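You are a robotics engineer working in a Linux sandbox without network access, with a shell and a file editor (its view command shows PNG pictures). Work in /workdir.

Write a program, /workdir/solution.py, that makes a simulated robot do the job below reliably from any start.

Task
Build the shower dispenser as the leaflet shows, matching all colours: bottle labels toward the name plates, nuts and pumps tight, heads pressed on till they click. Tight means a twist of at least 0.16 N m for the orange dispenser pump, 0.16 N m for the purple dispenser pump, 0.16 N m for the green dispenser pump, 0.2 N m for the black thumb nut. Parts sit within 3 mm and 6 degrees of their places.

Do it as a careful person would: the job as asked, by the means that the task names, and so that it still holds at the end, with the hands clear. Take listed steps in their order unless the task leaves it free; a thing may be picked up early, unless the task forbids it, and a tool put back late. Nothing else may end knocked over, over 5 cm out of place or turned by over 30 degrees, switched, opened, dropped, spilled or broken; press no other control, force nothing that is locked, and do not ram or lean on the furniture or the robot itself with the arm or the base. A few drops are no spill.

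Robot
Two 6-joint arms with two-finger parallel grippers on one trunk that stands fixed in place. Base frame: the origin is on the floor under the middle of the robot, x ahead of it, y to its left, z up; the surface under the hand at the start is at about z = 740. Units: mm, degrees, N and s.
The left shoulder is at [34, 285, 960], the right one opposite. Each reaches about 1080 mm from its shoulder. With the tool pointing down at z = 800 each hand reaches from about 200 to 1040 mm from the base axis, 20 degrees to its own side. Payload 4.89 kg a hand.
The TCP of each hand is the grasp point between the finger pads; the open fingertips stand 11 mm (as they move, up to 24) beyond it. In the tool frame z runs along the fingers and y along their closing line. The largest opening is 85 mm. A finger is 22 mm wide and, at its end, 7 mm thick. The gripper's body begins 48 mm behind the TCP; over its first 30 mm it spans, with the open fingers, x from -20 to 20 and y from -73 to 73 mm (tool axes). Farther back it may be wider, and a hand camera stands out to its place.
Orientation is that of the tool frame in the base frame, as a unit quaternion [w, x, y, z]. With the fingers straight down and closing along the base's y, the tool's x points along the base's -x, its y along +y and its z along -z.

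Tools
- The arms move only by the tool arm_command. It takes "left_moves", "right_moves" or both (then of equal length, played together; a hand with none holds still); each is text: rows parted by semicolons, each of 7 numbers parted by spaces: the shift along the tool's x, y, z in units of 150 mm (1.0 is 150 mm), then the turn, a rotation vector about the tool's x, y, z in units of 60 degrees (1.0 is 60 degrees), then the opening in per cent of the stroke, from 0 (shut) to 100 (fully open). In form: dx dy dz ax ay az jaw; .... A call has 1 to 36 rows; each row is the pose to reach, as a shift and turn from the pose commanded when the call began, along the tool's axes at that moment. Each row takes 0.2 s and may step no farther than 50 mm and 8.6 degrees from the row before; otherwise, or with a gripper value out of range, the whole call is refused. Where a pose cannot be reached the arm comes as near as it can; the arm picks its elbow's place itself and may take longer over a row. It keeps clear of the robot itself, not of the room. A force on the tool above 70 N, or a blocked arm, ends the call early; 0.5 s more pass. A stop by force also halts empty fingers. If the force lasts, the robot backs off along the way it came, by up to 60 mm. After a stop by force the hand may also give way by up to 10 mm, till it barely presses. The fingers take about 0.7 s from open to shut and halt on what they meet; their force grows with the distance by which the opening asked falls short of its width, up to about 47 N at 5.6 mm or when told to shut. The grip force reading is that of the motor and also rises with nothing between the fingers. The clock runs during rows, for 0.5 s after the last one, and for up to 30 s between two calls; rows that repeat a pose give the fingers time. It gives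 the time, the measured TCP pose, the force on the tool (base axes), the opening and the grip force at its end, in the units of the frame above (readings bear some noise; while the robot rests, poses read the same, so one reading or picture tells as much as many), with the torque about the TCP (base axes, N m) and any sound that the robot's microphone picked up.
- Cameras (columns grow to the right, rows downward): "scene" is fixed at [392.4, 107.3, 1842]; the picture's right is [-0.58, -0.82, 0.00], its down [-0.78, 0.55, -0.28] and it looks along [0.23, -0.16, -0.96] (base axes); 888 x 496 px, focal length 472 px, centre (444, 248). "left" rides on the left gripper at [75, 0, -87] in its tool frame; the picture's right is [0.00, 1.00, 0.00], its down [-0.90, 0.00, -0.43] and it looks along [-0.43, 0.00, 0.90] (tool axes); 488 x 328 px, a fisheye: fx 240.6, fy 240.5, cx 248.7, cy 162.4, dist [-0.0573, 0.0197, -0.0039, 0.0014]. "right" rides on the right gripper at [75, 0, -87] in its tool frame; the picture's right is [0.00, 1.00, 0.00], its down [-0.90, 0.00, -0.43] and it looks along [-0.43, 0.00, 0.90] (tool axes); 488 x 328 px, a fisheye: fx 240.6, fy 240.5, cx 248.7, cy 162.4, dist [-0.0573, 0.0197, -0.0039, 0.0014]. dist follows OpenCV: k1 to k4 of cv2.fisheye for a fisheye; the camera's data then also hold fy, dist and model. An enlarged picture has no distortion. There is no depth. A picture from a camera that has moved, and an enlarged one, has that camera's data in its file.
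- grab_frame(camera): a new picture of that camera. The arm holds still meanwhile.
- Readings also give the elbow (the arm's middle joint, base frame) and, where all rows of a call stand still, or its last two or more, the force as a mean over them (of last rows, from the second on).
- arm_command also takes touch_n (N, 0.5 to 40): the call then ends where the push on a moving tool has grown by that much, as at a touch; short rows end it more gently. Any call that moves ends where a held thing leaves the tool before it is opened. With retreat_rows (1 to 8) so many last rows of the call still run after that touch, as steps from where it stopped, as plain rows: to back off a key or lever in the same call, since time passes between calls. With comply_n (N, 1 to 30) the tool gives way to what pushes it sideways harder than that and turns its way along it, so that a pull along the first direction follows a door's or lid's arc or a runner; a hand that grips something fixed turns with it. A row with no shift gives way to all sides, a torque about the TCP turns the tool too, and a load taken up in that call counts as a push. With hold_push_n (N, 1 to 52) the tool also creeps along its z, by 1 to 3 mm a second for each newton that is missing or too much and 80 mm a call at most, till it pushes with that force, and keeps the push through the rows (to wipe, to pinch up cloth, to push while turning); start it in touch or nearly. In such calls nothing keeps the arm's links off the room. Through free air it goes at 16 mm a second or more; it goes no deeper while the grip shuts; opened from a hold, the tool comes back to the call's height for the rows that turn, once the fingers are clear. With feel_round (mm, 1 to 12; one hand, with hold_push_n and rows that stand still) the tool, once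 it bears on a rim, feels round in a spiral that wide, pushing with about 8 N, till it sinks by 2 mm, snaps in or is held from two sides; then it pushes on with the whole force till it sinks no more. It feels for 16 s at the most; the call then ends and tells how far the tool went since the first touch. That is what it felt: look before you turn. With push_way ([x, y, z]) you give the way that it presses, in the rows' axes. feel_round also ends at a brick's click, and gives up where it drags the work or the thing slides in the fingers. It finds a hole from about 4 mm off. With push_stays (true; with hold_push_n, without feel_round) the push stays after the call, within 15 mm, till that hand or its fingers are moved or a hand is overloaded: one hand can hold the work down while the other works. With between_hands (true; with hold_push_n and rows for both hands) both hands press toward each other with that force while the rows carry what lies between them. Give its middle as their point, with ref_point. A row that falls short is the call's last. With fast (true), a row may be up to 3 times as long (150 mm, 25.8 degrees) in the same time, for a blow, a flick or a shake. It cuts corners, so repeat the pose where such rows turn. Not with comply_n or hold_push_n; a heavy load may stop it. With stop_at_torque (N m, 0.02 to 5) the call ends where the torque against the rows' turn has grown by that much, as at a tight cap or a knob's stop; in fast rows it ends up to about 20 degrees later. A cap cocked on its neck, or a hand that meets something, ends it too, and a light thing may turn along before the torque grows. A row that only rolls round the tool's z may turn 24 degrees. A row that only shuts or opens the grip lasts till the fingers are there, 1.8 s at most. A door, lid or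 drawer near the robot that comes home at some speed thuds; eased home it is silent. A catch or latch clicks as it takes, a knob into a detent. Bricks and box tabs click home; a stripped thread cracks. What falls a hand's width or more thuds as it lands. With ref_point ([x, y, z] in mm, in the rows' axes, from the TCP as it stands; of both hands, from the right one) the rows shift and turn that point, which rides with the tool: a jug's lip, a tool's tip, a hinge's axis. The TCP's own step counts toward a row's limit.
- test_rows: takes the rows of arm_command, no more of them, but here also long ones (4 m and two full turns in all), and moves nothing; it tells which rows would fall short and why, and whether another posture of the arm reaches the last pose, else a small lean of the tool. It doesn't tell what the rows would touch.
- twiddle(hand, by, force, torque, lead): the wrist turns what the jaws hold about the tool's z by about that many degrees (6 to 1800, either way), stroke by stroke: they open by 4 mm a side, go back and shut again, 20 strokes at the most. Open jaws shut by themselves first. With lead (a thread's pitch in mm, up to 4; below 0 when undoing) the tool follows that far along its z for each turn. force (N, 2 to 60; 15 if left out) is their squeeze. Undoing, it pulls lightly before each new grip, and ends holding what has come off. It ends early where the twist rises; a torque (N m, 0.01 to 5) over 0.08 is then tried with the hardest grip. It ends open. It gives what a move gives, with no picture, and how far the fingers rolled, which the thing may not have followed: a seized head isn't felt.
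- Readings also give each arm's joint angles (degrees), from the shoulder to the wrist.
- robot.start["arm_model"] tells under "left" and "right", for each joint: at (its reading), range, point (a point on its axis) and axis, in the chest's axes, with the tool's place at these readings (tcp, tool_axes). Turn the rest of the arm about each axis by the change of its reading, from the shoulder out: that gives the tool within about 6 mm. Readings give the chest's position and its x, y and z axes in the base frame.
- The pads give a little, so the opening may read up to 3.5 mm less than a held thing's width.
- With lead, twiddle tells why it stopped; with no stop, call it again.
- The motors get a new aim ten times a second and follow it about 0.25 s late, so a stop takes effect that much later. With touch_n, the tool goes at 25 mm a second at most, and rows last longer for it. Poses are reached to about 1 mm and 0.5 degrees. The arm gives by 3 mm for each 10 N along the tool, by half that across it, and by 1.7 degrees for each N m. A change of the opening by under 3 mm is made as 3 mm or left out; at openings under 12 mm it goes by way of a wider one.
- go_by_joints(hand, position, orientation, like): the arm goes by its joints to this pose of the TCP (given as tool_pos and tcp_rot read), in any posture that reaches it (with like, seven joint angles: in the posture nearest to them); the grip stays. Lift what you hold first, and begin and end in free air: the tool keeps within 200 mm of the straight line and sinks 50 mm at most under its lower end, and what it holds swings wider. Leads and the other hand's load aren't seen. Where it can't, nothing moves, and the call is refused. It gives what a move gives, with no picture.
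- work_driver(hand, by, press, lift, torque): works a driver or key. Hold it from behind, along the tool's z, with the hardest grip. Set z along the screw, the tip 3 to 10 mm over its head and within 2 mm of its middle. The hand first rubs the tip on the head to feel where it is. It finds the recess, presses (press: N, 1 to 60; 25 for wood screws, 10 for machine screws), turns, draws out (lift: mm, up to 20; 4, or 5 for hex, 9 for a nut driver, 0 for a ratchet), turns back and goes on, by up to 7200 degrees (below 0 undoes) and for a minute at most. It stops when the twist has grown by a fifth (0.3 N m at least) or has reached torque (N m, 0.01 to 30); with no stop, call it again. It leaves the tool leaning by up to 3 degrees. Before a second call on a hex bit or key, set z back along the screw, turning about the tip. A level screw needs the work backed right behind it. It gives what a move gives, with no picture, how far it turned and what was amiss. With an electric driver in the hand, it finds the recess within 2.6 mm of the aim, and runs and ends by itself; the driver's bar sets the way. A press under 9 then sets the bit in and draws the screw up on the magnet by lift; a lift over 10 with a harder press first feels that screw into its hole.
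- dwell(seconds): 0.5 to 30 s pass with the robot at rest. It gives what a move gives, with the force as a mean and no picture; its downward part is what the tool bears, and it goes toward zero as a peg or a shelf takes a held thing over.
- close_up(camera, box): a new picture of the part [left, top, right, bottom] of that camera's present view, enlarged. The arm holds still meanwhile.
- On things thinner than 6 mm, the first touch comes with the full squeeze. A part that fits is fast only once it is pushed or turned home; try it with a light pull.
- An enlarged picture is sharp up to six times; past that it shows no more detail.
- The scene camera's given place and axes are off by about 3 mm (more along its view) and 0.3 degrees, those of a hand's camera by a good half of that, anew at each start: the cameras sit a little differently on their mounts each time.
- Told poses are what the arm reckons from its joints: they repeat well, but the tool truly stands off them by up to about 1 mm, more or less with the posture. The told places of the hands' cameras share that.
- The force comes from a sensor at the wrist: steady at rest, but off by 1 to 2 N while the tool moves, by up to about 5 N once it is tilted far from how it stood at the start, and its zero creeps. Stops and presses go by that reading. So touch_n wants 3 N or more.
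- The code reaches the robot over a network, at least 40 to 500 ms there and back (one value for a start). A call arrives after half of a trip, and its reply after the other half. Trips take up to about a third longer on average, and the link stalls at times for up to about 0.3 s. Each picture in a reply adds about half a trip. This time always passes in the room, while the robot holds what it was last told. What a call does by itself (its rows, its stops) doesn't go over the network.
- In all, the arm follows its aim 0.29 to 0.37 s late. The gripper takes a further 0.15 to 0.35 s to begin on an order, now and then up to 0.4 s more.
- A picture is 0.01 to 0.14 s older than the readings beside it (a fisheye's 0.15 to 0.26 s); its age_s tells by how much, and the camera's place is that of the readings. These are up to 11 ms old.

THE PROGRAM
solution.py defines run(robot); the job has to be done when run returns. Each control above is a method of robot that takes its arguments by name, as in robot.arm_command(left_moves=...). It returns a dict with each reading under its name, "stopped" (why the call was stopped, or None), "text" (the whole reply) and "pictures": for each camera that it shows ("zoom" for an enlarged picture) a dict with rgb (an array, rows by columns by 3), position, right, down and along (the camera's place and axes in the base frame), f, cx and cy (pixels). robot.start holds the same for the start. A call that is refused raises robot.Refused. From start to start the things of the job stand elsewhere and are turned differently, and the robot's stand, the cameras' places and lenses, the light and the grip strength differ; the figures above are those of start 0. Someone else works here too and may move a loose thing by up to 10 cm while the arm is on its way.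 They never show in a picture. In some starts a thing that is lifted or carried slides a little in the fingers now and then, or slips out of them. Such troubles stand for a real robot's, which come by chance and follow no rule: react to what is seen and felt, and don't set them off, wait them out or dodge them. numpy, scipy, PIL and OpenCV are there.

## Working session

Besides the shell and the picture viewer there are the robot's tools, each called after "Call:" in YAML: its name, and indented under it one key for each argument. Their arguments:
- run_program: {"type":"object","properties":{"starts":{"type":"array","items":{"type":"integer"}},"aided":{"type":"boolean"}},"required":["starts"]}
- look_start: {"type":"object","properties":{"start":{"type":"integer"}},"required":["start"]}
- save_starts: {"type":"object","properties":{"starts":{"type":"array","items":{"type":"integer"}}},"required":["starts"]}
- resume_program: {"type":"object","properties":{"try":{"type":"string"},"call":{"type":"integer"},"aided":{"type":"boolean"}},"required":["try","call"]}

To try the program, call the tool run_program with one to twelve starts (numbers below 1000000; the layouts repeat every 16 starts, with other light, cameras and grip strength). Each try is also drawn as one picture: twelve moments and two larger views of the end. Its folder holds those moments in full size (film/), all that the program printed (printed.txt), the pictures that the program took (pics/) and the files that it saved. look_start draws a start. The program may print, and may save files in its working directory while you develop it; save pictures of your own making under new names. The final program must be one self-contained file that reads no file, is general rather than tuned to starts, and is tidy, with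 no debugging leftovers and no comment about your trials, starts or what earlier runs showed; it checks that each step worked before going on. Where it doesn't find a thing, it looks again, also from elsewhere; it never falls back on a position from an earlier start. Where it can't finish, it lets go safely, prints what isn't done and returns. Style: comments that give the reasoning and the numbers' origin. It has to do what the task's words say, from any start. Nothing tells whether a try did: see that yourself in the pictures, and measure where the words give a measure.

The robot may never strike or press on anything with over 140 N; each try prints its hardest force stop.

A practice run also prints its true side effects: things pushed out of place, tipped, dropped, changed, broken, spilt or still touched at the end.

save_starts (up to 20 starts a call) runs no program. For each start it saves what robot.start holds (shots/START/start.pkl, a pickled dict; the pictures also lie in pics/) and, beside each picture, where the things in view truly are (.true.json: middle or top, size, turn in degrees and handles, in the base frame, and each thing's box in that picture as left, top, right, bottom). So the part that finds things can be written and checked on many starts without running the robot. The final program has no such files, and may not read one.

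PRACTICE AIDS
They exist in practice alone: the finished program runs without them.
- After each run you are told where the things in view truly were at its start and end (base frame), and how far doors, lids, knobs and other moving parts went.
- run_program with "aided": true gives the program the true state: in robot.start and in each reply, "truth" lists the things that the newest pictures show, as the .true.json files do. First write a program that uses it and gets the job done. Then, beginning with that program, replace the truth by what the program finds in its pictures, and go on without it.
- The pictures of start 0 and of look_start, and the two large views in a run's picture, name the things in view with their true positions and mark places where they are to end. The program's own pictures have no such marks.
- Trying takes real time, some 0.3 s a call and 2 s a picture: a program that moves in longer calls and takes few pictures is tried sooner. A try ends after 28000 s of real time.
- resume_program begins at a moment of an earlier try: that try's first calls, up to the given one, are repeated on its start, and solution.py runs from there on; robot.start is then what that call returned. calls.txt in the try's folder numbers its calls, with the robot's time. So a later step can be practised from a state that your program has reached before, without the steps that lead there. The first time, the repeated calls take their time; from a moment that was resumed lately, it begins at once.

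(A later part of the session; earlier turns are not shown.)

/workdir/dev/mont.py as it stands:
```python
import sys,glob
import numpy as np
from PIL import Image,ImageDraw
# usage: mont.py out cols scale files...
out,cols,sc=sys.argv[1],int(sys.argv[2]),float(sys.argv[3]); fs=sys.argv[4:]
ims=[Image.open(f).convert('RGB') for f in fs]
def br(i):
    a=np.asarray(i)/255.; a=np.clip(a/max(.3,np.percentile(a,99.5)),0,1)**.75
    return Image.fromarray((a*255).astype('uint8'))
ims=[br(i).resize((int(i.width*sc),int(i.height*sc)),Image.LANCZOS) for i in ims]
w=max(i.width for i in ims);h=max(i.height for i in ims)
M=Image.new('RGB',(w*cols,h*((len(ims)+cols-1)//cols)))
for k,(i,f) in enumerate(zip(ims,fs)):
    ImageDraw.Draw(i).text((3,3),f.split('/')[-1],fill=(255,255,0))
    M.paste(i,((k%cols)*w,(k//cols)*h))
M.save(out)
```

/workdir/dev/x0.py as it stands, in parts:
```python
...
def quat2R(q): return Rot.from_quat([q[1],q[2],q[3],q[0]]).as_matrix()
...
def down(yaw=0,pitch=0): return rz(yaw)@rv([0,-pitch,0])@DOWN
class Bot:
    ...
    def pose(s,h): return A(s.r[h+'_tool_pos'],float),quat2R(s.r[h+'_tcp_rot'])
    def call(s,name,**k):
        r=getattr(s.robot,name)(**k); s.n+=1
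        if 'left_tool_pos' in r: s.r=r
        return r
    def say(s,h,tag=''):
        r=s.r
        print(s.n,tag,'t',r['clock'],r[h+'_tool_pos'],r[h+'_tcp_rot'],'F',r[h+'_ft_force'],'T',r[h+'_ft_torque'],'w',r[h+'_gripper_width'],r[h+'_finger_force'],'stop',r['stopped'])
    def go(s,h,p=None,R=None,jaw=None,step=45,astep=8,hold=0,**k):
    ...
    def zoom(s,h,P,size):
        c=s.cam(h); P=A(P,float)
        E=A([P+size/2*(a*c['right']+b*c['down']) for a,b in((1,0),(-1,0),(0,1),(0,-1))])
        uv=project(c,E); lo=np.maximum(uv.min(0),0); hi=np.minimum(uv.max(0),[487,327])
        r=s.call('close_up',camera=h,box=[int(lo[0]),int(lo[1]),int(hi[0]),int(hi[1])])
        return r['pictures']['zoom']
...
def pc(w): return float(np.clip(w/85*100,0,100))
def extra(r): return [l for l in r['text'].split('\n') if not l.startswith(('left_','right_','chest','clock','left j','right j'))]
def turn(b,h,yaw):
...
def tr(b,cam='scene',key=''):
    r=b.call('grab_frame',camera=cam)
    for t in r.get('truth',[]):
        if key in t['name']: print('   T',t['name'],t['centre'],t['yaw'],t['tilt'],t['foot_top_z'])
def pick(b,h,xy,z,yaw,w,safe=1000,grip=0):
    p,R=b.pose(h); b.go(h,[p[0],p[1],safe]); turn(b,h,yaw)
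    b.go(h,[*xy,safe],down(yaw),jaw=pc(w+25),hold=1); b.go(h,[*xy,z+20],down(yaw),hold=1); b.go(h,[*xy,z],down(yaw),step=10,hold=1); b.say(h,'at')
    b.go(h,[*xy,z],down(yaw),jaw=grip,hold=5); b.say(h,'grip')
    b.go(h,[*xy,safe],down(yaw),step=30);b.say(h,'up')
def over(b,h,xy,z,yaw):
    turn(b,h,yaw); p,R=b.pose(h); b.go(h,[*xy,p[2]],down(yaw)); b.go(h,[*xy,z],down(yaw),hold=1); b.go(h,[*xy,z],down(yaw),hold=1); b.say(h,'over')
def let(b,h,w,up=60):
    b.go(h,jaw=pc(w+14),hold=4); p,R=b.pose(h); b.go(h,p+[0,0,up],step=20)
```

Call:
run_program:
  starts: [0]
  aided: true

```text
start 0: the program ran to its end; ended at 170 s after 106 calls; force stops 0; side effects: none; picture: runs/005_start0/film.png
truly, at the start (base frame, mm): orange dispenser bottle middle [531.0, 77.0, 809.0], turned 67.0 degrees; purple dispenser bottle middle [601.0, 291.0, 809.0], turned 132.0 degrees; green dispenser bottle middle [471.0, 197.0, 809.0], turned -111.0 degrees; dispenser spacer tube middle [635.0, 220.0, 796.0], turned -90.0 degrees; dispenser spacer tube middle [635.0, 140.0, 796.0], turned -90.0 degrees; dispenser lock bar middle [540.0, -90.0, 765.0], turned -90.0 degrees; orange dispenser pump middle [745.0, -370.0, 809.0], turned -90.0 degrees; orange pump head middle [744.0, -524.0, 749.0], turned -120.0 degrees; purple dispenser pump middle [745.0, -436.0, 809.0], turned -90.0 degrees; green dispenser pump middle [745.0, -304.0, 809.0], turned -90.0 degrees; green pump head middle [610.0, -344.0, 758.0], turned -95.0 degrees; black thumb nut middle [463.0, 23.0, 752.0], turned 31.0 degrees; black thumb nut middle [544.0, -446.0, 756.0], turned 134.0 degrees; dispenser parts board middle [635.0, -90.0, 782.0], turned -90.0 degrees; dispenser bracket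 middle [680.0, -90.0, 809.0], turned -90.0 degrees
truly, at the end (base frame, mm): orange dispenser bottle middle [680.0, -33.0, 814.0], turned -90.0 degrees; purple dispenser bottle middle [680.0, -90.0, 814.0], turned -90.0 degrees; green dispenser bottle middle [679.0, -148.0, 814.0], turned -90.0 degrees; dispenser spacer tube middle [680.0, -194.0, 801.0], turned -90.0 degrees; dispenser spacer tube middle [680.0, 14.0, 801.0], turned -90.0 degrees; dispenser lock bar middle [680.0, -90.0, 853.0], turned -90.0 degrees; orange dispenser pump middle [745.0, -370.0, 809.0], turned -90.0 degrees; purple pump head middle [786.0, -338.0, 758.0], turned -176.0 degrees; green dispenser pump middle [745.0, -304.0, 809.0], turned -90.0 degrees; green pump head middle [610.0, -344.0, 758.0], turned -95.0 degrees; black thumb nut middle [463.0, 23.0, 752.0], turned 31.0 degrees; black thumb nut middle [544.0, -446.0, 756.0], turned 134.0 degrees; dispenser bracket middle [680.0, -90.0, 809.0], turned -90.0 degrees; dispenser parts board middle [635.0, -90.0, 782.0], turned -90.0 degrees; dispenser leaflet middle [943.0, 2.0, 873.0], turned -97.0 degrees
e commanded pose now lies on the row's line, as far along as the tool got
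["stopped in row 3 (left hand): the force on the tool changed by as much as was asked; the commanded pose now lies on the row's line, as far along as the tool got"]
   T dispenser spacer tube [680.0, -194.0, 801.0] -90.0 0 [754.0, 849.0]
   T dispenser spacer tube [680.0, 14.0, 801.0] -90.0 0 [754.0, 849.0]
94 at t 155.0 [539.5, -90.0, 777.7] [0.001, -0.705, 0.709, 0.003] F [0.4, 0.1, -0.7] T [-0.02, 0.06, 0.03] w 65.1 0.0 stop None
95 grip t 157.0 [539.8, -89.8, 777.2] [0.0, 0.708, -0.706, 0.001] F [-0.1, -0.2, 0.0] T [0.08, 0.02, 0.05] w 39.9 47.0 stop None
96 up t 158.9 [540.2, -90.0, 940.0] [-0.001, -0.707, 0.707, -0.001] F [0.4, 0.0, -2.3] T [0.0, 0.04, 0.02] w 39.9 46.5 stop None
101 over t 163.7 [679.9, -90.1, 902.3] [0.001, 0.708, -0.706, 0.004] F [1.0, -0.1, -1.6] T [0.01, 0.15, 0.03] w 39.9 46.7 stop None
103 go t 166.1 [680.1, -89.7, 870.5] [0.002, -0.705, 0.71, 0.002] F [-0.3, 0.3, 0.6] T [-0.12, 0.03, 0.03] w 39.9 46.6 stop stopped in row 1 (right hand): the force on the tool changed by as much as was asked; the commanded pose now lies on the row's line, as far along as the tool got
["stopped in row 1 (right hand): the force on the tool changed by as much as was asked; the commanded pose now lies on the row's line, as far along as the tool got"]
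   T orange dispenser bottle [680.0, -33.0, 814.0] -90.0 0 [754.0, 874.0]
   T purple dispenser bottle [680.0, -90.0, 814.0] -90.0 0 [754.0, 874.0]
   T green dispenser bottle [679.0, -148.0, 814.0] -90.0 0 [754.0, 874.0]
   T dispenser spacer tube [680.0, -194.0, 801.0] -90.0 0 [754.0, 849.0]
   T dispenser spacer tube [680.0, 14.0, 801.0] -90.0 0 [754.0, 849.0]
   T dispenser lock bar [680.0, -90.0, 853.0] -90.0 0 [849.0, 857.0]
   T orange dispenser pump [745.0, -370.0, 809.0] -90.0 0 [759.0, 859.0]
   T orange pump head [744.0, -524.0, 749.0] -120.0 0 [740.0, 759.0]
   T purple dispenser pump [745.0, -436.0, 809.0] -90.0 0 [759.0, 859.0]
   T green dispenser pump [745.0, -304.0, 809.0] -90.0 0 [759.0, 859.0]
   T green pump head [610.0, -344.0, 758.0] -95.0 0 [749.0, 768.0]
   T black thumb nut [463.0, 23.0, 752.0] 31.0 55 [734.0, 769.0]
   T black thumb nut [544.0, -446.0, 756.0] 134.0 0 [749.0, 763.0]
   T dispenser bracket [680.0, -90.0, 809.0] -90.0 0 [749.0, 870.0]
   T dispenser parts board [635.0, -90.0, 782.0] -90.0 0 [740.0, 825.0]
   T dispenser leaflet [943.0, 2.0, 873.0] -97.0 0 [740.0, 1005.0]
215.43469667434692
```

```bash
cd /workdir; cat runs/005_start0/printed.txt | cut -c1-260; python3 dev/mont.py /tmp/a.png 4 .8 runs/005_start0/pics/*zoom.png
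```

```text
6 at t 9.8 [530.7, 77.2, 843.5] [-0.003, -0.554, 0.833, 0.002] F [-0.8, 0.3, -0.1] T [-0.02, -0.11, 0.01] w 69.3 0.0 stop None
7 grip t 12.4 [530.8, 77.1, 843.5] [-0.001, -0.554, 0.832, -0.002] F [-0.3, 1.0, 2.8] T [-0.05, -0.04, -0.01] w 44.1 46.3 stop None
8 up t 14.3 [531.2, 76.9, 999.9] [-0.001, -0.55, 0.835, 0.0] F [-0.9, 0.0, -0.8] T [0.02, -0.12, 0.0] w 44.1 46.7 stop None
14 over t 24.2 [679.8, -31.9, 885.6] [0.0, 0.707, 0.707, 0.0] F [-1.4, -0.2, 0.0] T [0.04, -0.21, 0.0] w 44.1 45.4 stop None
16 go t 26.9 [679.8, -32.3, 848.4] [-0.001, 0.707, 0.707, -0.001] F [-0.9, 0.5, 1.9] T [-0.04, -0.11, 0.01] w 44.1 46.4 stop stopped in row 1 (left hand): the force on the tool changed by as much as was asked; the commanded pose now lies on the row's line, as 
["stopped in row 1 (left hand): the force on the tool changed by as much as was asked; the commanded pose now lies on the row's line, as far along as the tool got"]
   T orange dispenser bottle [680.0, -33.0, 814.0] -90.0 0 [754.0, 874.0]
   T purple dispenser bottle [601.0, 291.0, 809.0] 132.0 0 [749.0, 869.0]
   T green dispenser bottle [471.0, 197.0, 809.0] -111.0 0 [749.0, 869.0]
24 at t 39.4 [601.7, 291.1, 843.6] [0.0, 0.408, 0.913, 0.0] F [-1.1, 0.0, 0.7] T [0.0, -0.16, 0.01] w 68.9 0.1 stop None
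25 grip t 42.0 [600.9, 291.4, 843.0] [0.0, 0.404, 0.915, 0.0] F [-0.8, 0.2, 0.2] T [-0.02, -0.09, 0.0] w 44.1 46.1 stop None
26 up t 44.0 [600.6, 291.1, 999.9] [-0.003, 0.409, 0.912, 0.001] F [-1.1, 0.7, -1.2] T [-0.09, -0.15, 0.0] w 44.1 46.1 stop None
32 over t 54.4 [680.6, -89.5, 884.9] [-0.001, 0.708, -0.706, 0.001] F [-1.2, 0.2, -0.1] T [0.0, -0.17, -0.01] w 44.1 47.1 stop None
34 go t 57.1 [679.5, -89.9, 848.0] [0.0, 0.708, -0.706, 0.0] F [-1.0, -0.2, 0.8] T [0.03, -0.17, 0.0] w 44.1 46.4 stop stopped in row 1 (left hand): the force on the tool changed by as much as was asked; the commanded pose now lies on the row's line, as far al
["stopped in row 1 (left hand): the force on the tool changed by as much as was asked; the commanded pose now lies on the row's line, as far along as the tool got"]
   T orange dispenser bottle [680.0, -33.0, 814.0] -90.0 0 [754.0, 874.0]
   T purple dispenser bottle [680.0, -90.0, 814.0] -90.0 0 [754.0, 874.0]
   T green dispenser bottle [471.0, 197.0, 809.0] -111.0 0 [749.0, 869.0]
42 at t 69.3 [471.6, 197.2, 842.7] [0.003, -0.566, 0.825, 0.0] F [-0.9, -0.3, 0.5] T [0.05, -0.13, 0.0] w 69.5 0.2 stop None
43 grip t 71.2 [470.7, 196.9, 843.0] [-0.001, -0.565, 0.825, -0.002] F [-0.5, 0.6, -0.1] T [-0.13, -0.05, -0.01] w 44.1 46.2 stop None
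44 up t 73.1 [471.3, 196.2, 1000.4] [-0.002, -0.569, 0.822, 0.002] F [-0.7, 0.3, -0.5] T [-0.04, -0.08, -0.02] w 44.1 46.6 stop None
49 over t 79.8 [680.2, -147.8, 884.8] [0.001, 0.707, -0.707, 0.001] F [-0.8, 0.2, 0.0] T [-0.01, -0.11, 0.0] w 44.1 46.4 stop None
51 go t 82.4 [679.9, -148.6, 848.3] [0.001, 0.707, -0.707, 0.0] F [-1.1, -0.2, 1.3] T [0.04, -0.17, 0.0] w 44.1 46.2 stop stopped in row 1 (left hand): the force on the tool changed by as much as was asked; the commanded pose now lies on the row's line, as far
["stopped in row 1 (left hand): the force on the tool changed by as much as was asked; the commanded pose now lies on the row's line, as far along as the tool got"]
   T orange dispenser bottle [680.0, -33.0, 814.0] -90.0 0 [754.0, 874.0]
   T purple dispenser bottle [680.0, -90.0, 814.0] -90.0 0 [754.0, 874.0]
   T green dispenser bottle [679.0, -148.0, 814.0] -90.0 0 [754.0, 874.0]
107.75926733016968
59 at t 94.0 [635.0, 139.9, 844.3] [0.0, 0.707, -0.707, 0.001] F [-0.3, 0.3, 1.1] T [-0.04, -0.04, -0.01] w 39.7 0.1 stop None
60 grip t 95.9 [635.0, 139.9, 844.3] [0.0, 0.707, -0.707, 0.001] F [-0.2, 0.1, 1.3] T [-0.02, -0.04, -0.01] w 14.7 46.8 stop None
61 up t 97.9 [635.3, 139.4, 1010.1] [0.0, 0.707, -0.707, -0.001] F [0.0, -0.5, -1.2] T [0.08, 0.0, -0.02] w 14.7 46.6 stop None
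66 over t 104.3 [680.0, 13.4, 975.0] [-0.001, 0.707, -0.707, -0.002] F [-0.8, 0.1, -0.3] T [-0.01, -0.12, 0.0] w 14.7 47.2 stop None
68 go t 110.5 [679.7, 13.4, 849.3] [0.001, -0.707, 0.707, -0.002] F [-0.8, -0.4, 1.2] T [0.08, -0.05, 0.0] w 14.7 46.4 stop stopped in row 3 (left hand): the force on the tool changed by as much as was asked; the commanded pose now lies on the row's line, as f
["stopped in row 3 (left hand): the force on the tool changed by as much as was asked; the commanded pose now lies on the row's line, as far along as the tool got"]
   T dispenser spacer tube [635.0, 220.0, 796.0] -90.0 0 [749.0, 844.0]
   T dispenser spacer tube [680.0, 14.0, 801.0] -90.0 0 [754.0, 849.0]
76 at t 121.3 [635.0, 219.6, 844.5] [0.001, -0.706, 0.708, 0.0] F [-0.5, -0.1, 0.4] T [0.01, -0.07, -0.01] w 39.7 0.1 stop None
77 grip t 123.2 [635.6, 220.5, 843.4] [0.0, -0.706, 0.708, 0.0] F [-0.8, -0.1, 0.3] T [0.0, -0.1, -0.02] w 14.7 46.9 stop None
78 up t 125.2 [635.1, 220.5, 1010.4] [-0.001, 0.71, -0.705, 0.001] F [-0.4, -0.4, -0.2] T [0.06, -0.05, -0.01] w 14.7 47.1 stop None
83 over t 131.2 [679.9, -194.7, 975.0] [0.0, -0.707, 0.707, 0.0] F [-1.0, -0.2, -0.6] T [0.03, -0.14, -0.01] w 14.7 46.6 stop None
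85 go t 137.6 [680.5, -193.7, 848.2] [0.0, -0.707, 0.707, 0.0] F [-0.4, 0.3, 1.3] T [-0.03, -0.06, -0.01] w 14.7 47.1 stop stopped in row 3 (left hand): the force on the tool changed by as much as was asked; the commanded pose now lies on the row's line, as fa
["stopped in row 3 (left hand): the force on the tool changed by as much as was asked; the commanded pose now lies on the row's line, as far along as the tool got"]
   T dispenser spacer tube [680.0, -194.0, 801.0] -90.0 0 [754.0, 849.0]
   T dispenser spacer tube [680.0, 14.0, 801.0] -90.0 0 [754.0, 849.0]
94 at t 155.0 [539.5, -90.0, 777.7] [0.001, -0.705, 0.709, 0.003] F [0.4, 0.1, -0.7] T [-0.02, 0.06, 0.03] w 65.1 0.0 stop None
95 grip t 157.0 [539.8, -89.8, 777.2] [0.0, 0.708, -0.706, 0.001] F [-0.1, -0.2, 0.0] T [0.08, 0.02, 0.05] w 39.9 47.0 stop None
96 up t 158.9 [540.2, -90.0, 940.0] [-0.001, -0.707, 0.707, -0.001] F [0.4, 0.0, -2.3] T [0.0, 0.04, 0.02] w 39.9 46.5 stop None
101 over t 163.7 [679.9, -90.1, 902.3] [0.001, 0.708, -0.706, 0.004] F [1.0, -0.1, -1.6] T [0.01, 0.15, 0.03] w 39.9 46.7 stop None
103 go t 166.1 [680.1, -89.7, 870.5] [0.002, -0.705, 0.71, 0.002] F [-0.3, 0.3, 0.6] T [-0.12, 0.03, 0.03] w 39.9 46.6 stop stopped in row 1 (right hand): the force on the tool changed by as much as was asked; the commanded pose now lies on the row's line, as 
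["stopped in row 1 (right hand): the force on the tool changed by as much as was asked; the commanded pose now lies on the row's line, as far along as the tool got"]
   T orange dispenser bottle [680.0, -33.0, 814.0] -90.0 0 [754.0, 874.0]
   T purple dispenser bottle [680.0, -90.0, 814.0] -90.0 0 [754.0, 874.0]
   T green dispenser bottle [679.0, -148.0, 814.0] -90.0 0 [754.0, 874.0]
   T dispenser spacer tube [680.0, -194.0, 801.0] -90.0 0 [754.0, 849.0]
   T dispenser spacer tube [680.0, 14.0, 801.0] -90.0 0 [754.0, 849.0]
   T dispenser lock bar [680.0, -90.0, 853.0] -90.0 0 [849.0, 857.0]
   T orange dispenser pump [745.0, -370.0, 809.0] -90.0 0 [759.0, 859.0]
   T orange pump head [744.0, -524.0, 749.0] -120.0 0 [740.0, 759.0]
   T purple dispenser pump [745.0, -436.0, 809.0] -90.0 0 [759.0, 859.0]
   T green dispenser pump [745.0, -304.0, 809.0] -90.0 0 [759.0, 859.0]
   T green pump head [610.0, -344.0, 758.0] -95.0 0 [749.0, 768.0]
   T black thumb nut [463.0, 23.0, 752.0] 31.0 55 [734.0, 769.0]
   T black thumb nut [544.0, -446.0, 756.0] 134.0 0 [749.0, 763.0]
   T dispenser bracket [680.0, -90.0, 809.0] -90.0 0 [749.0, 870.0]
   T dispenser parts board [635.0, -90.0, 782.0] -90.0 0 [740.0, 825.0]
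   T dispenser leaflet [943.0, 2.0, 873.0] -97.0 0 [740.0, 1005.0]
215.43469667434692
```

View /tmp/a.png

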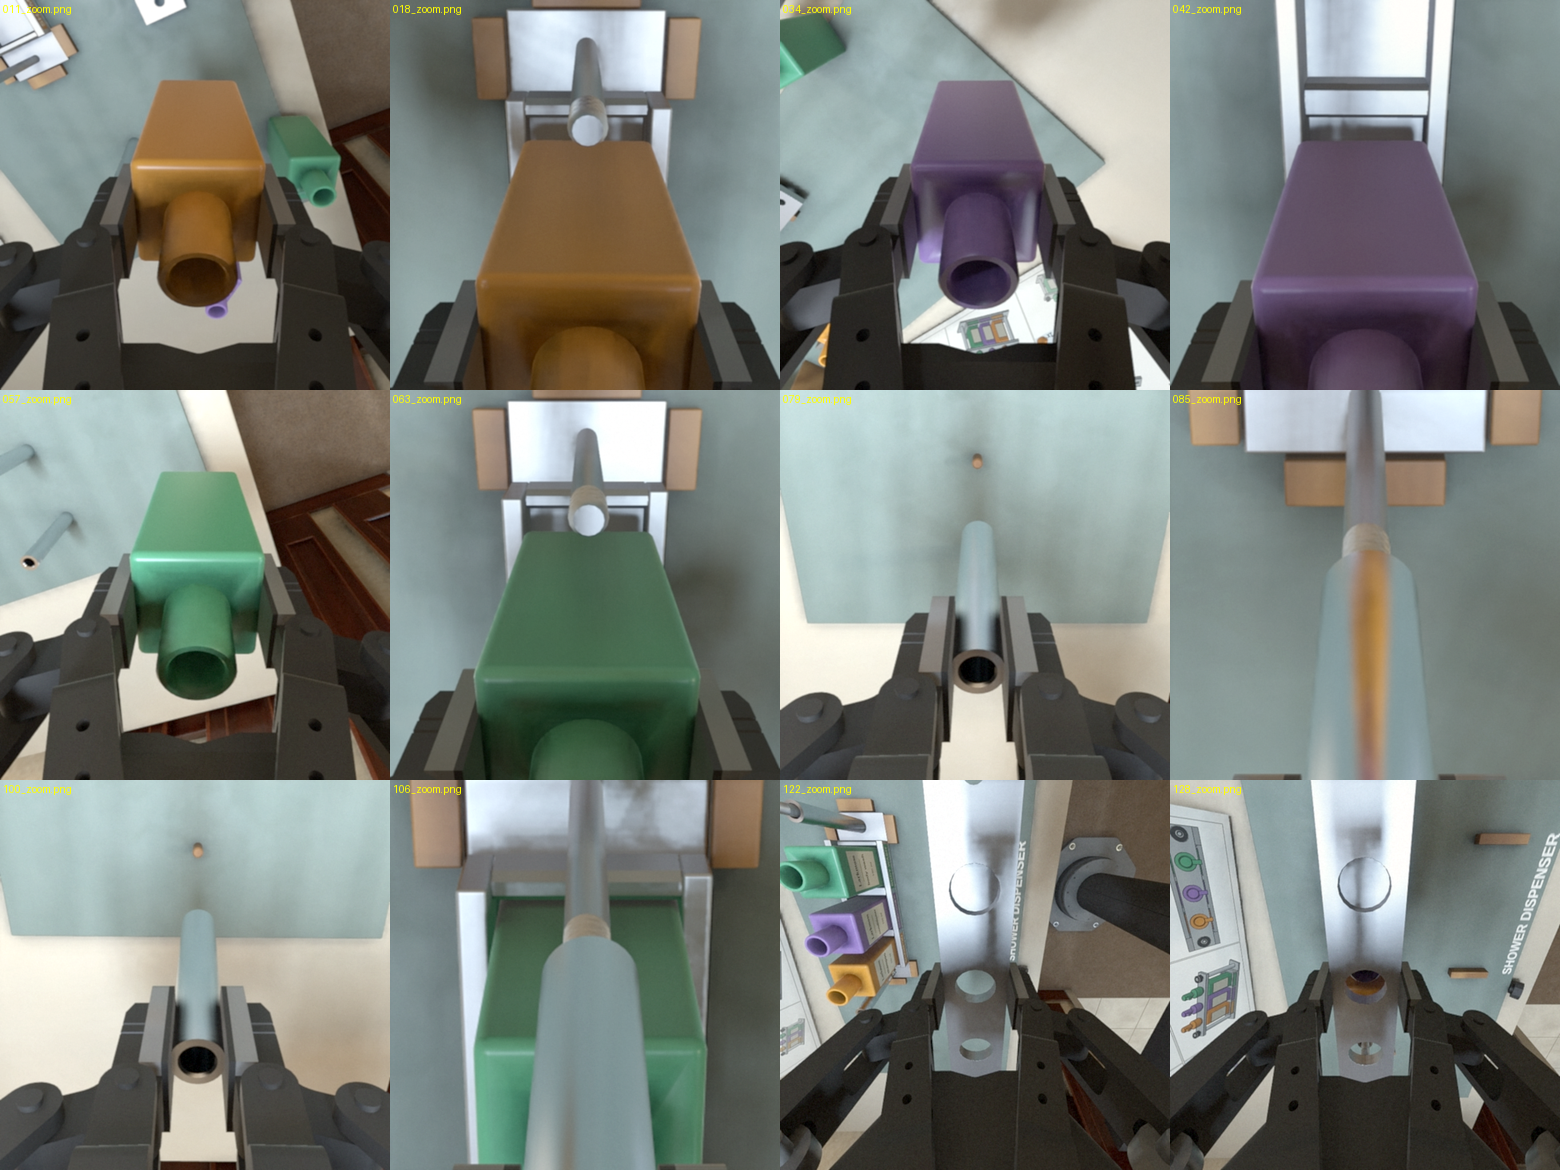

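```bash
cd /workdir/dev && python3 - <<'E'
s=open('x0.py').read()
s=s.replace("""print(s.n,tag,'t',r['clock'],r[h+'_tool_pos'],r[h+'_tcp_rot'],'F',r[h+'_ft_force'],'T',r[h+'_ft_torque'],'w',r[h+'_gripper_width'],r[h+'_finger_force'],'stop',r['stopped'])""",
"""R=quat2R(r[h+'_tcp_rot']); print(s.n,tag,r['clock'],r[h+'_tool_pos'],'yaw %.1f'%np.degrees(np.arctan2(-R[1,0],-R[0,0])),'F',r[h+'_ft_force'],'Tz',r[h+'_ft_torque'][2],'w',r[h+'_gripper_width'],r[h+'_finger_force'],[x[:230] for x in extra(r)] or '')""")
s=s.replace("'left j','right j'","'left j','right j','stopped in row'")
s=s.replace("b.say(h,'at')","").replace(";b.say(h,'up')","").replace("; b.say(h,'over')","").replace("hold=1); \n","hold=1)\n")
open('x0.py','w').write(s)
E
cat > e4.py <<'E'
def run(robot):
    b=Bot(robot); h='right'; t0=time.time(); b.yaw={'right':90}
    pick(b,h,(544,-446),749+24+3,0,26,safe=940)
    b.zoom(h,b.pose(h)[0]+[0,0,-15],60)
    over(b,h,(680,-194),905,0)
    r=b.go(h,[680,-194,880],down(0),touch_n=4); tr(b,h,'nut')
    r=b.call('twiddle',hand=h,by=720,force=15,torque=0.28,lead=1.25); b.say(h,'tw'); tr(b,h,'nut')
    for i in range(3):
        r=b.call('twiddle',hand=h,by=1800,force=15,torque=0.28,lead=1.25); b.say(h,'tw'); tr(b,h,'nut')
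        if 'twist' in r['text']: break
    print(time.time()-t0)
    b.zoom(h,[680,-194,865],60)
    p,R=b.pose(h); b.go(h,p+[0,0,60]); b.go(h,R=down(0)); b.yaw[h]=0
    pick(b,h,(745,-304),825+23+3,0,33,safe=990)
    b.zoom(h,b.pose(h)[0]+[0,0,-35],110)
    over(b,h,(680,-148),975,0)
    r=b.go(h,[680,-148,885],down(0),touch_n=4); tr(b,h,'green dispenser pump')
    for i in range(3):
        r=b.call('twiddle',hand=h,by=720,force=15,torque=0.22,lead=3); b.say(h,'tw'); tr(b,h,'green dispenser pump')
        if 'twist' in r['text']: break
    b.zoom(h,[680,-148,875],70)
    p,R=b.pose(h); b.go(h,p+[0,0,60]); b.go(h,R=down(0)); b.yaw[h]=0
    pick(b,h,(612.7+4.8,-343.3),749+24+4,-5,21,safe=960)
    b.zoom(h,b.pose(h)[0]+[0,0,-10],60)
    over(b,h,(680,-148),930,0)
    r=b.go(h,[680,-148,900],down(0),touch_n=4); tr(b,h,'green pump head')
    for f in (10,20,30,40):
        r=b.go(h,hold=6,hold_push_n=f); tr(b,h,'green pump head')
    let(b,h,21); tr(b,h,'green'); b.zoom(h,[680,-148,885],70)
    print(time.time()-t0)
E
cat x0.py e4.py > ../solution.py
```

```text
(no output)
```

Call:
resume_program:
  try: "005_start0"
  call: 106
  aided: true

```text
start 0: the program ran to its end; ended at 483 s after 68 calls; force stops 0; side effects: none; picture: runs/006_start0/film.png
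truly, at the start (base frame, mm): orange dispenser bottle middle [531.0, 77.0, 809.0], turned 67.0 degrees; purple dispenser bottle middle [601.0, 291.0, 809.0], turned 132.0 degrees; green dispenser bottle middle [471.0, 197.0, 809.0], turned -111.0 degrees; dispenser spacer tube middle [635.0, 220.0, 796.0], turned -90.0 degrees; dispenser spacer tube middle [635.0, 140.0, 796.0], turned -90.0 degrees; dispenser lock bar middle [540.0, -90.0, 765.0], turned -90.0 degrees; orange dispenser pump middle [745.0, -370.0, 809.0], turned -90.0 degrees; orange pump head middle [744.0, -524.0, 749.0], turned -120.0 degrees; purple dispenser pump middle [745.0, -436.0, 809.0], turned -90.0 degrees; green dispenser pump middle [745.0, -304.0, 809.0], turned -90.0 degrees; green pump head middle [610.0, -344.0, 758.0], turned -95.0 degrees; black thumb nut middle [463.0, 23.0, 752.0], turned 31.0 degrees; black thumb nut middle [544.0, -446.0, 756.0], turned 134.0 degrees; dispenser parts board middle [635.0, -90.0, 782.0], turned -90.0 degrees; dispenser bracket middle [680.0, -90.0, 809.0], turned -90.0 degrees
truly, at the end (base frame, mm): orange dispenser bottle middle [680.0, -33.0, 814.0], turned -91.0 degrees; purple dispenser bottle middle [680.0, -90.0, 814.0], turned -90.0 degrees; green dispenser bottle middle [680.0, -148.0, 814.0], turned -89.0 degrees; dispenser spacer tube middle [680.0, -194.0, 801.0], turned -90.0 degrees; dispenser spacer tube middle [680.0, 14.0, 801.0], turned -90.0 degrees; dispenser lock bar middle [680.0, -90.0, 853.0], turned -90.0 degrees; orange dispenser pump middle [745.0, -370.0, 809.0], turned -90.0 degrees; orange pump head middle [744.0, -524.0, 749.0], turned -120.0 degrees; purple dispenser pump middle [745.0, -436.0, 809.0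], turned -90.0 degrees; green dispenser pump middle [680.0, -148.0, 846.0], turned -89.0 degrees; green pump head middle [673.0, -148.0, 897.0], turned -90.0 degrees; black thumb nut middle [463.0, 23.0, 751.0], turned 31.0 degrees; black thumb nut middle [680.0, -194.0, 864.0], turned 121.0 degrees; dispenser bracket middle [680.0, -90.0, 809.0], turned -90.0 degrees; dispenser parts board middle [635.0, -90.0, 782.0], turned -90.0 degrees; dispenser leaflet middle [943.0, 2.0, 873.0], turned -97.0 degrees
  T black thumb nut [680.0, -194.0, 871.0] 134.0 0 [864.0, 878.0]
15 tw 246.5 [679.9, -194.3, 888.6] yaw 0.5 F [0.2, 0.1, 0.0] Tz 0.01 w 38.9 0.0 ['fingers rolled: 720.0', 'strokes: 6']
   T black thumb nut [463.0, 23.0, 751.0] 31.0 54 [734.0, 769.0]
   T black thumb nut [680.0, -194.0, 869.0] 135.0 0 [862.0, 876.0]
17 tw 313.0 [679.1, -194.3, 885.6] yaw -139.4 F [0.7, -0.4, -0.1] Tz 0.01 w 38.9 0.1 ['fingers rolled: 1040.0', 'strokes: 7']
   T black thumb nut [463.0, 23.0, 751.0] 31.0 53 [734.0, 769.0]
   T black thumb nut [680.0, -194.0, 865.0] 175.0 0 [858.0, 872.0]
19 tw 362.2 [679.2, -193.9, 885.4] yaw 37.3 F [0.6, 0.3, -0.1] Tz 0.0 w 38.4 0.0 ['fingers rolled: 410.0', 'strokes: 5', 'stopped: the twist at the wrist rose to the torque asked for']
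   T black thumb nut [463.0, 23.0, 751.0] 31.0 53 [734.0, 769.0]
   T black thumb nut [679.0, -194.0, 864.0] 121.0 0 [857.0, 871.0]
380.57434701919556
29 grip 374.4 [745.5, -304.5, 851.1] yaw -0.2 F [0.3, -0.5, 0.2] Tz 0.01 w 32.8 46.8 
36 go 385.1 [680.4, -147.7, 894.6] yaw -0.2 F [0.8, 0.0, 0.5] Tz 0.04 w 32.8 47.4 
   T green dispenser pump [679.0, -148.0, 852.0] -90.0 0 [802.0, 902.0]
38 tw 447.6 [679.6, -148.4, 889.8] yaw 1.1 F [0.2, 0.1, -0.6] Tz 0.01 w 48.7 0.0 ['fingers rolled: 686.0', 'strokes: 7', 'stopped: the twist at the wrist rose to the torque asked for']
   T green dispenser pump [680.0, -148.0, 846.0] -89.0 0 [796.0, 896.0]
48 grip 459.3 [618.0, -342.9, 777.3] yaw -5.0 F [0.1, 0.4, 0.0] Tz 0.01 w 20.8 46.9 
55 go 469.6 [679.8, -148.3, 921.5] yaw 0.1 F [-0.5, -0.4, -0.3] Tz 0.02 w 20.8 46.6 
   T green pump head [672.0, -148.0, 903.0] -90.0 1 [893.0, 912.0]
57 go 471.9 [680.4, -147.9, 921.0] yaw 0.1 F [-1.5, -2.1, 9.5] Tz 0.03 w 20.8 46.7 
   T green pump head [672.0, -148.0, 902.0] -90.0 1 [892.0, 912.0]
59 go 474.1 [680.7, -147.8, 919.8] yaw 0.1 F [-2.5, -3.2, 19.3] Tz 0.04 w 20.8 46.6 
   T green pump head [673.0, -148.0, 901.0] -90.0 1 [891.0, 911.0]
61 go 476.3 [680.5, -147.8, 914.8] yaw 0.1 F [-2.8, -1.7, 29.5] Tz 0.02 w 20.8 46.9 ['heard: snap']
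   T green pump head [673.0, -148.0, 896.0] -90.0 0 [887.0, 906.0]
63 go 478.5 [681.6, -147.9, 905.2] yaw 0.1 F [-4.8, -1.7, 38.9] Tz 0.02 w 20.8 47.4 
   T green pump head [673.0, -148.0, 896.0] -90.0 0 [887.0, 906.0]
   T green dispenser bottle [680.0, -148.0, 814.0] -89.0 0 [754.0, 874.0]
   T green dispenser pump [680.0, -148.0, 846.0] -89.0 0 [796.0, 896.0]
   T green pump head [673.0, -148.0, 897.0] -90.0 0 [887.0, 906.0]
619.0225994586945
```

```bash
cd /workdir; ls runs; head -n -14 runs/006*/printed.txt | cut -c1-600; python3 dev/mont.py /tmp/a.png 3 .8 runs/006*/pics/*zoom.png
```

```text
002_start0
003_start0
004_start0
005_start0
006_start0
6 grip 182.3 [544.3, -446.4, 775.4] yaw -0.0 F [-0.1, -0.4, 0.0] Tz 0.03 w 26.0 47.0 
13 go 193.1 [679.8, -194.2, 890.7] yaw -0.0 F [1.2, 0.5, 0.5] Tz 0.03 w 26.0 46.3 
   T black thumb nut [463.0, 23.0, 752.0] 31.0 55 [734.0, 769.0]
   T black thumb nut [680.0, -194.0, 871.0] 134.0 0 [864.0, 878.0]
15 tw 246.5 [679.9, -194.3, 888.6] yaw 0.5 F [0.2, 0.1, 0.0] Tz 0.01 w 38.9 0.0 ['fingers rolled: 720.0', 'strokes: 6']
   T black thumb nut [463.0, 23.0, 751.0] 31.0 54 [734.0, 769.0]
   T black thumb nut [680.0, -194.0, 869.0] 135.0 0 [862.0, 876.0]
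17 tw 313.0 [679.1, -194.3, 885.6] yaw -139.4 F [0.7, -0.4, -0.1] Tz 0.01 w 38.9 0.1 ['fingers rolled: 1040.0', 'strokes: 7']
   T black thumb nut [463.0, 23.0, 751.0] 31.0 53 [734.0, 769.0]
   T black thumb nut [680.0, -194.0, 865.0] 175.0 0 [858.0, 872.0]
19 tw 362.2 [679.2, -193.9, 885.4] yaw 37.3 F [0.6, 0.3, -0.1] Tz 0.0 w 38.4 0.0 ['fingers rolled: 410.0', 'strokes: 5', 'stopped: the twist at the wrist rose to the torque asked for']
   T black thumb nut [463.0, 23.0, 751.0] 31.0 53 [734.0, 769.0]
   T black thumb nut [679.0, -194.0, 864.0] 121.0 0 [857.0, 871.0]
380.57434701919556
29 grip 374.4 [745.5, -304.5, 851.1] yaw -0.2 F [0.3, -0.5, 0.2] Tz 0.01 w 32.8 46.8 
36 go 385.1 [680.4, -147.7, 894.6] yaw -0.2 F [0.8, 0.0, 0.5] Tz 0.04 w 32.8 47.4 
   T green dispenser pump [679.0, -148.0, 852.0] -90.0 0 [802.0, 902.0]
38 tw 447.6 [679.6, -148.4, 889.8] yaw 1.1 F [0.2, 0.1, -0.6] Tz 0.01 w 48.7 0.0 ['fingers rolled: 686.0', 'strokes: 7', 'stopped: the twist at the wrist rose to the torque asked for']
   T green dispenser pump [680.0, -148.0, 846.0] -89.0 0 [796.0, 896.0]
48 grip 459.3 [618.0, -342.9, 777.3] yaw -5.0 F [0.1, 0.4, 0.0] Tz 0.01 w 20.8 46.9 
```

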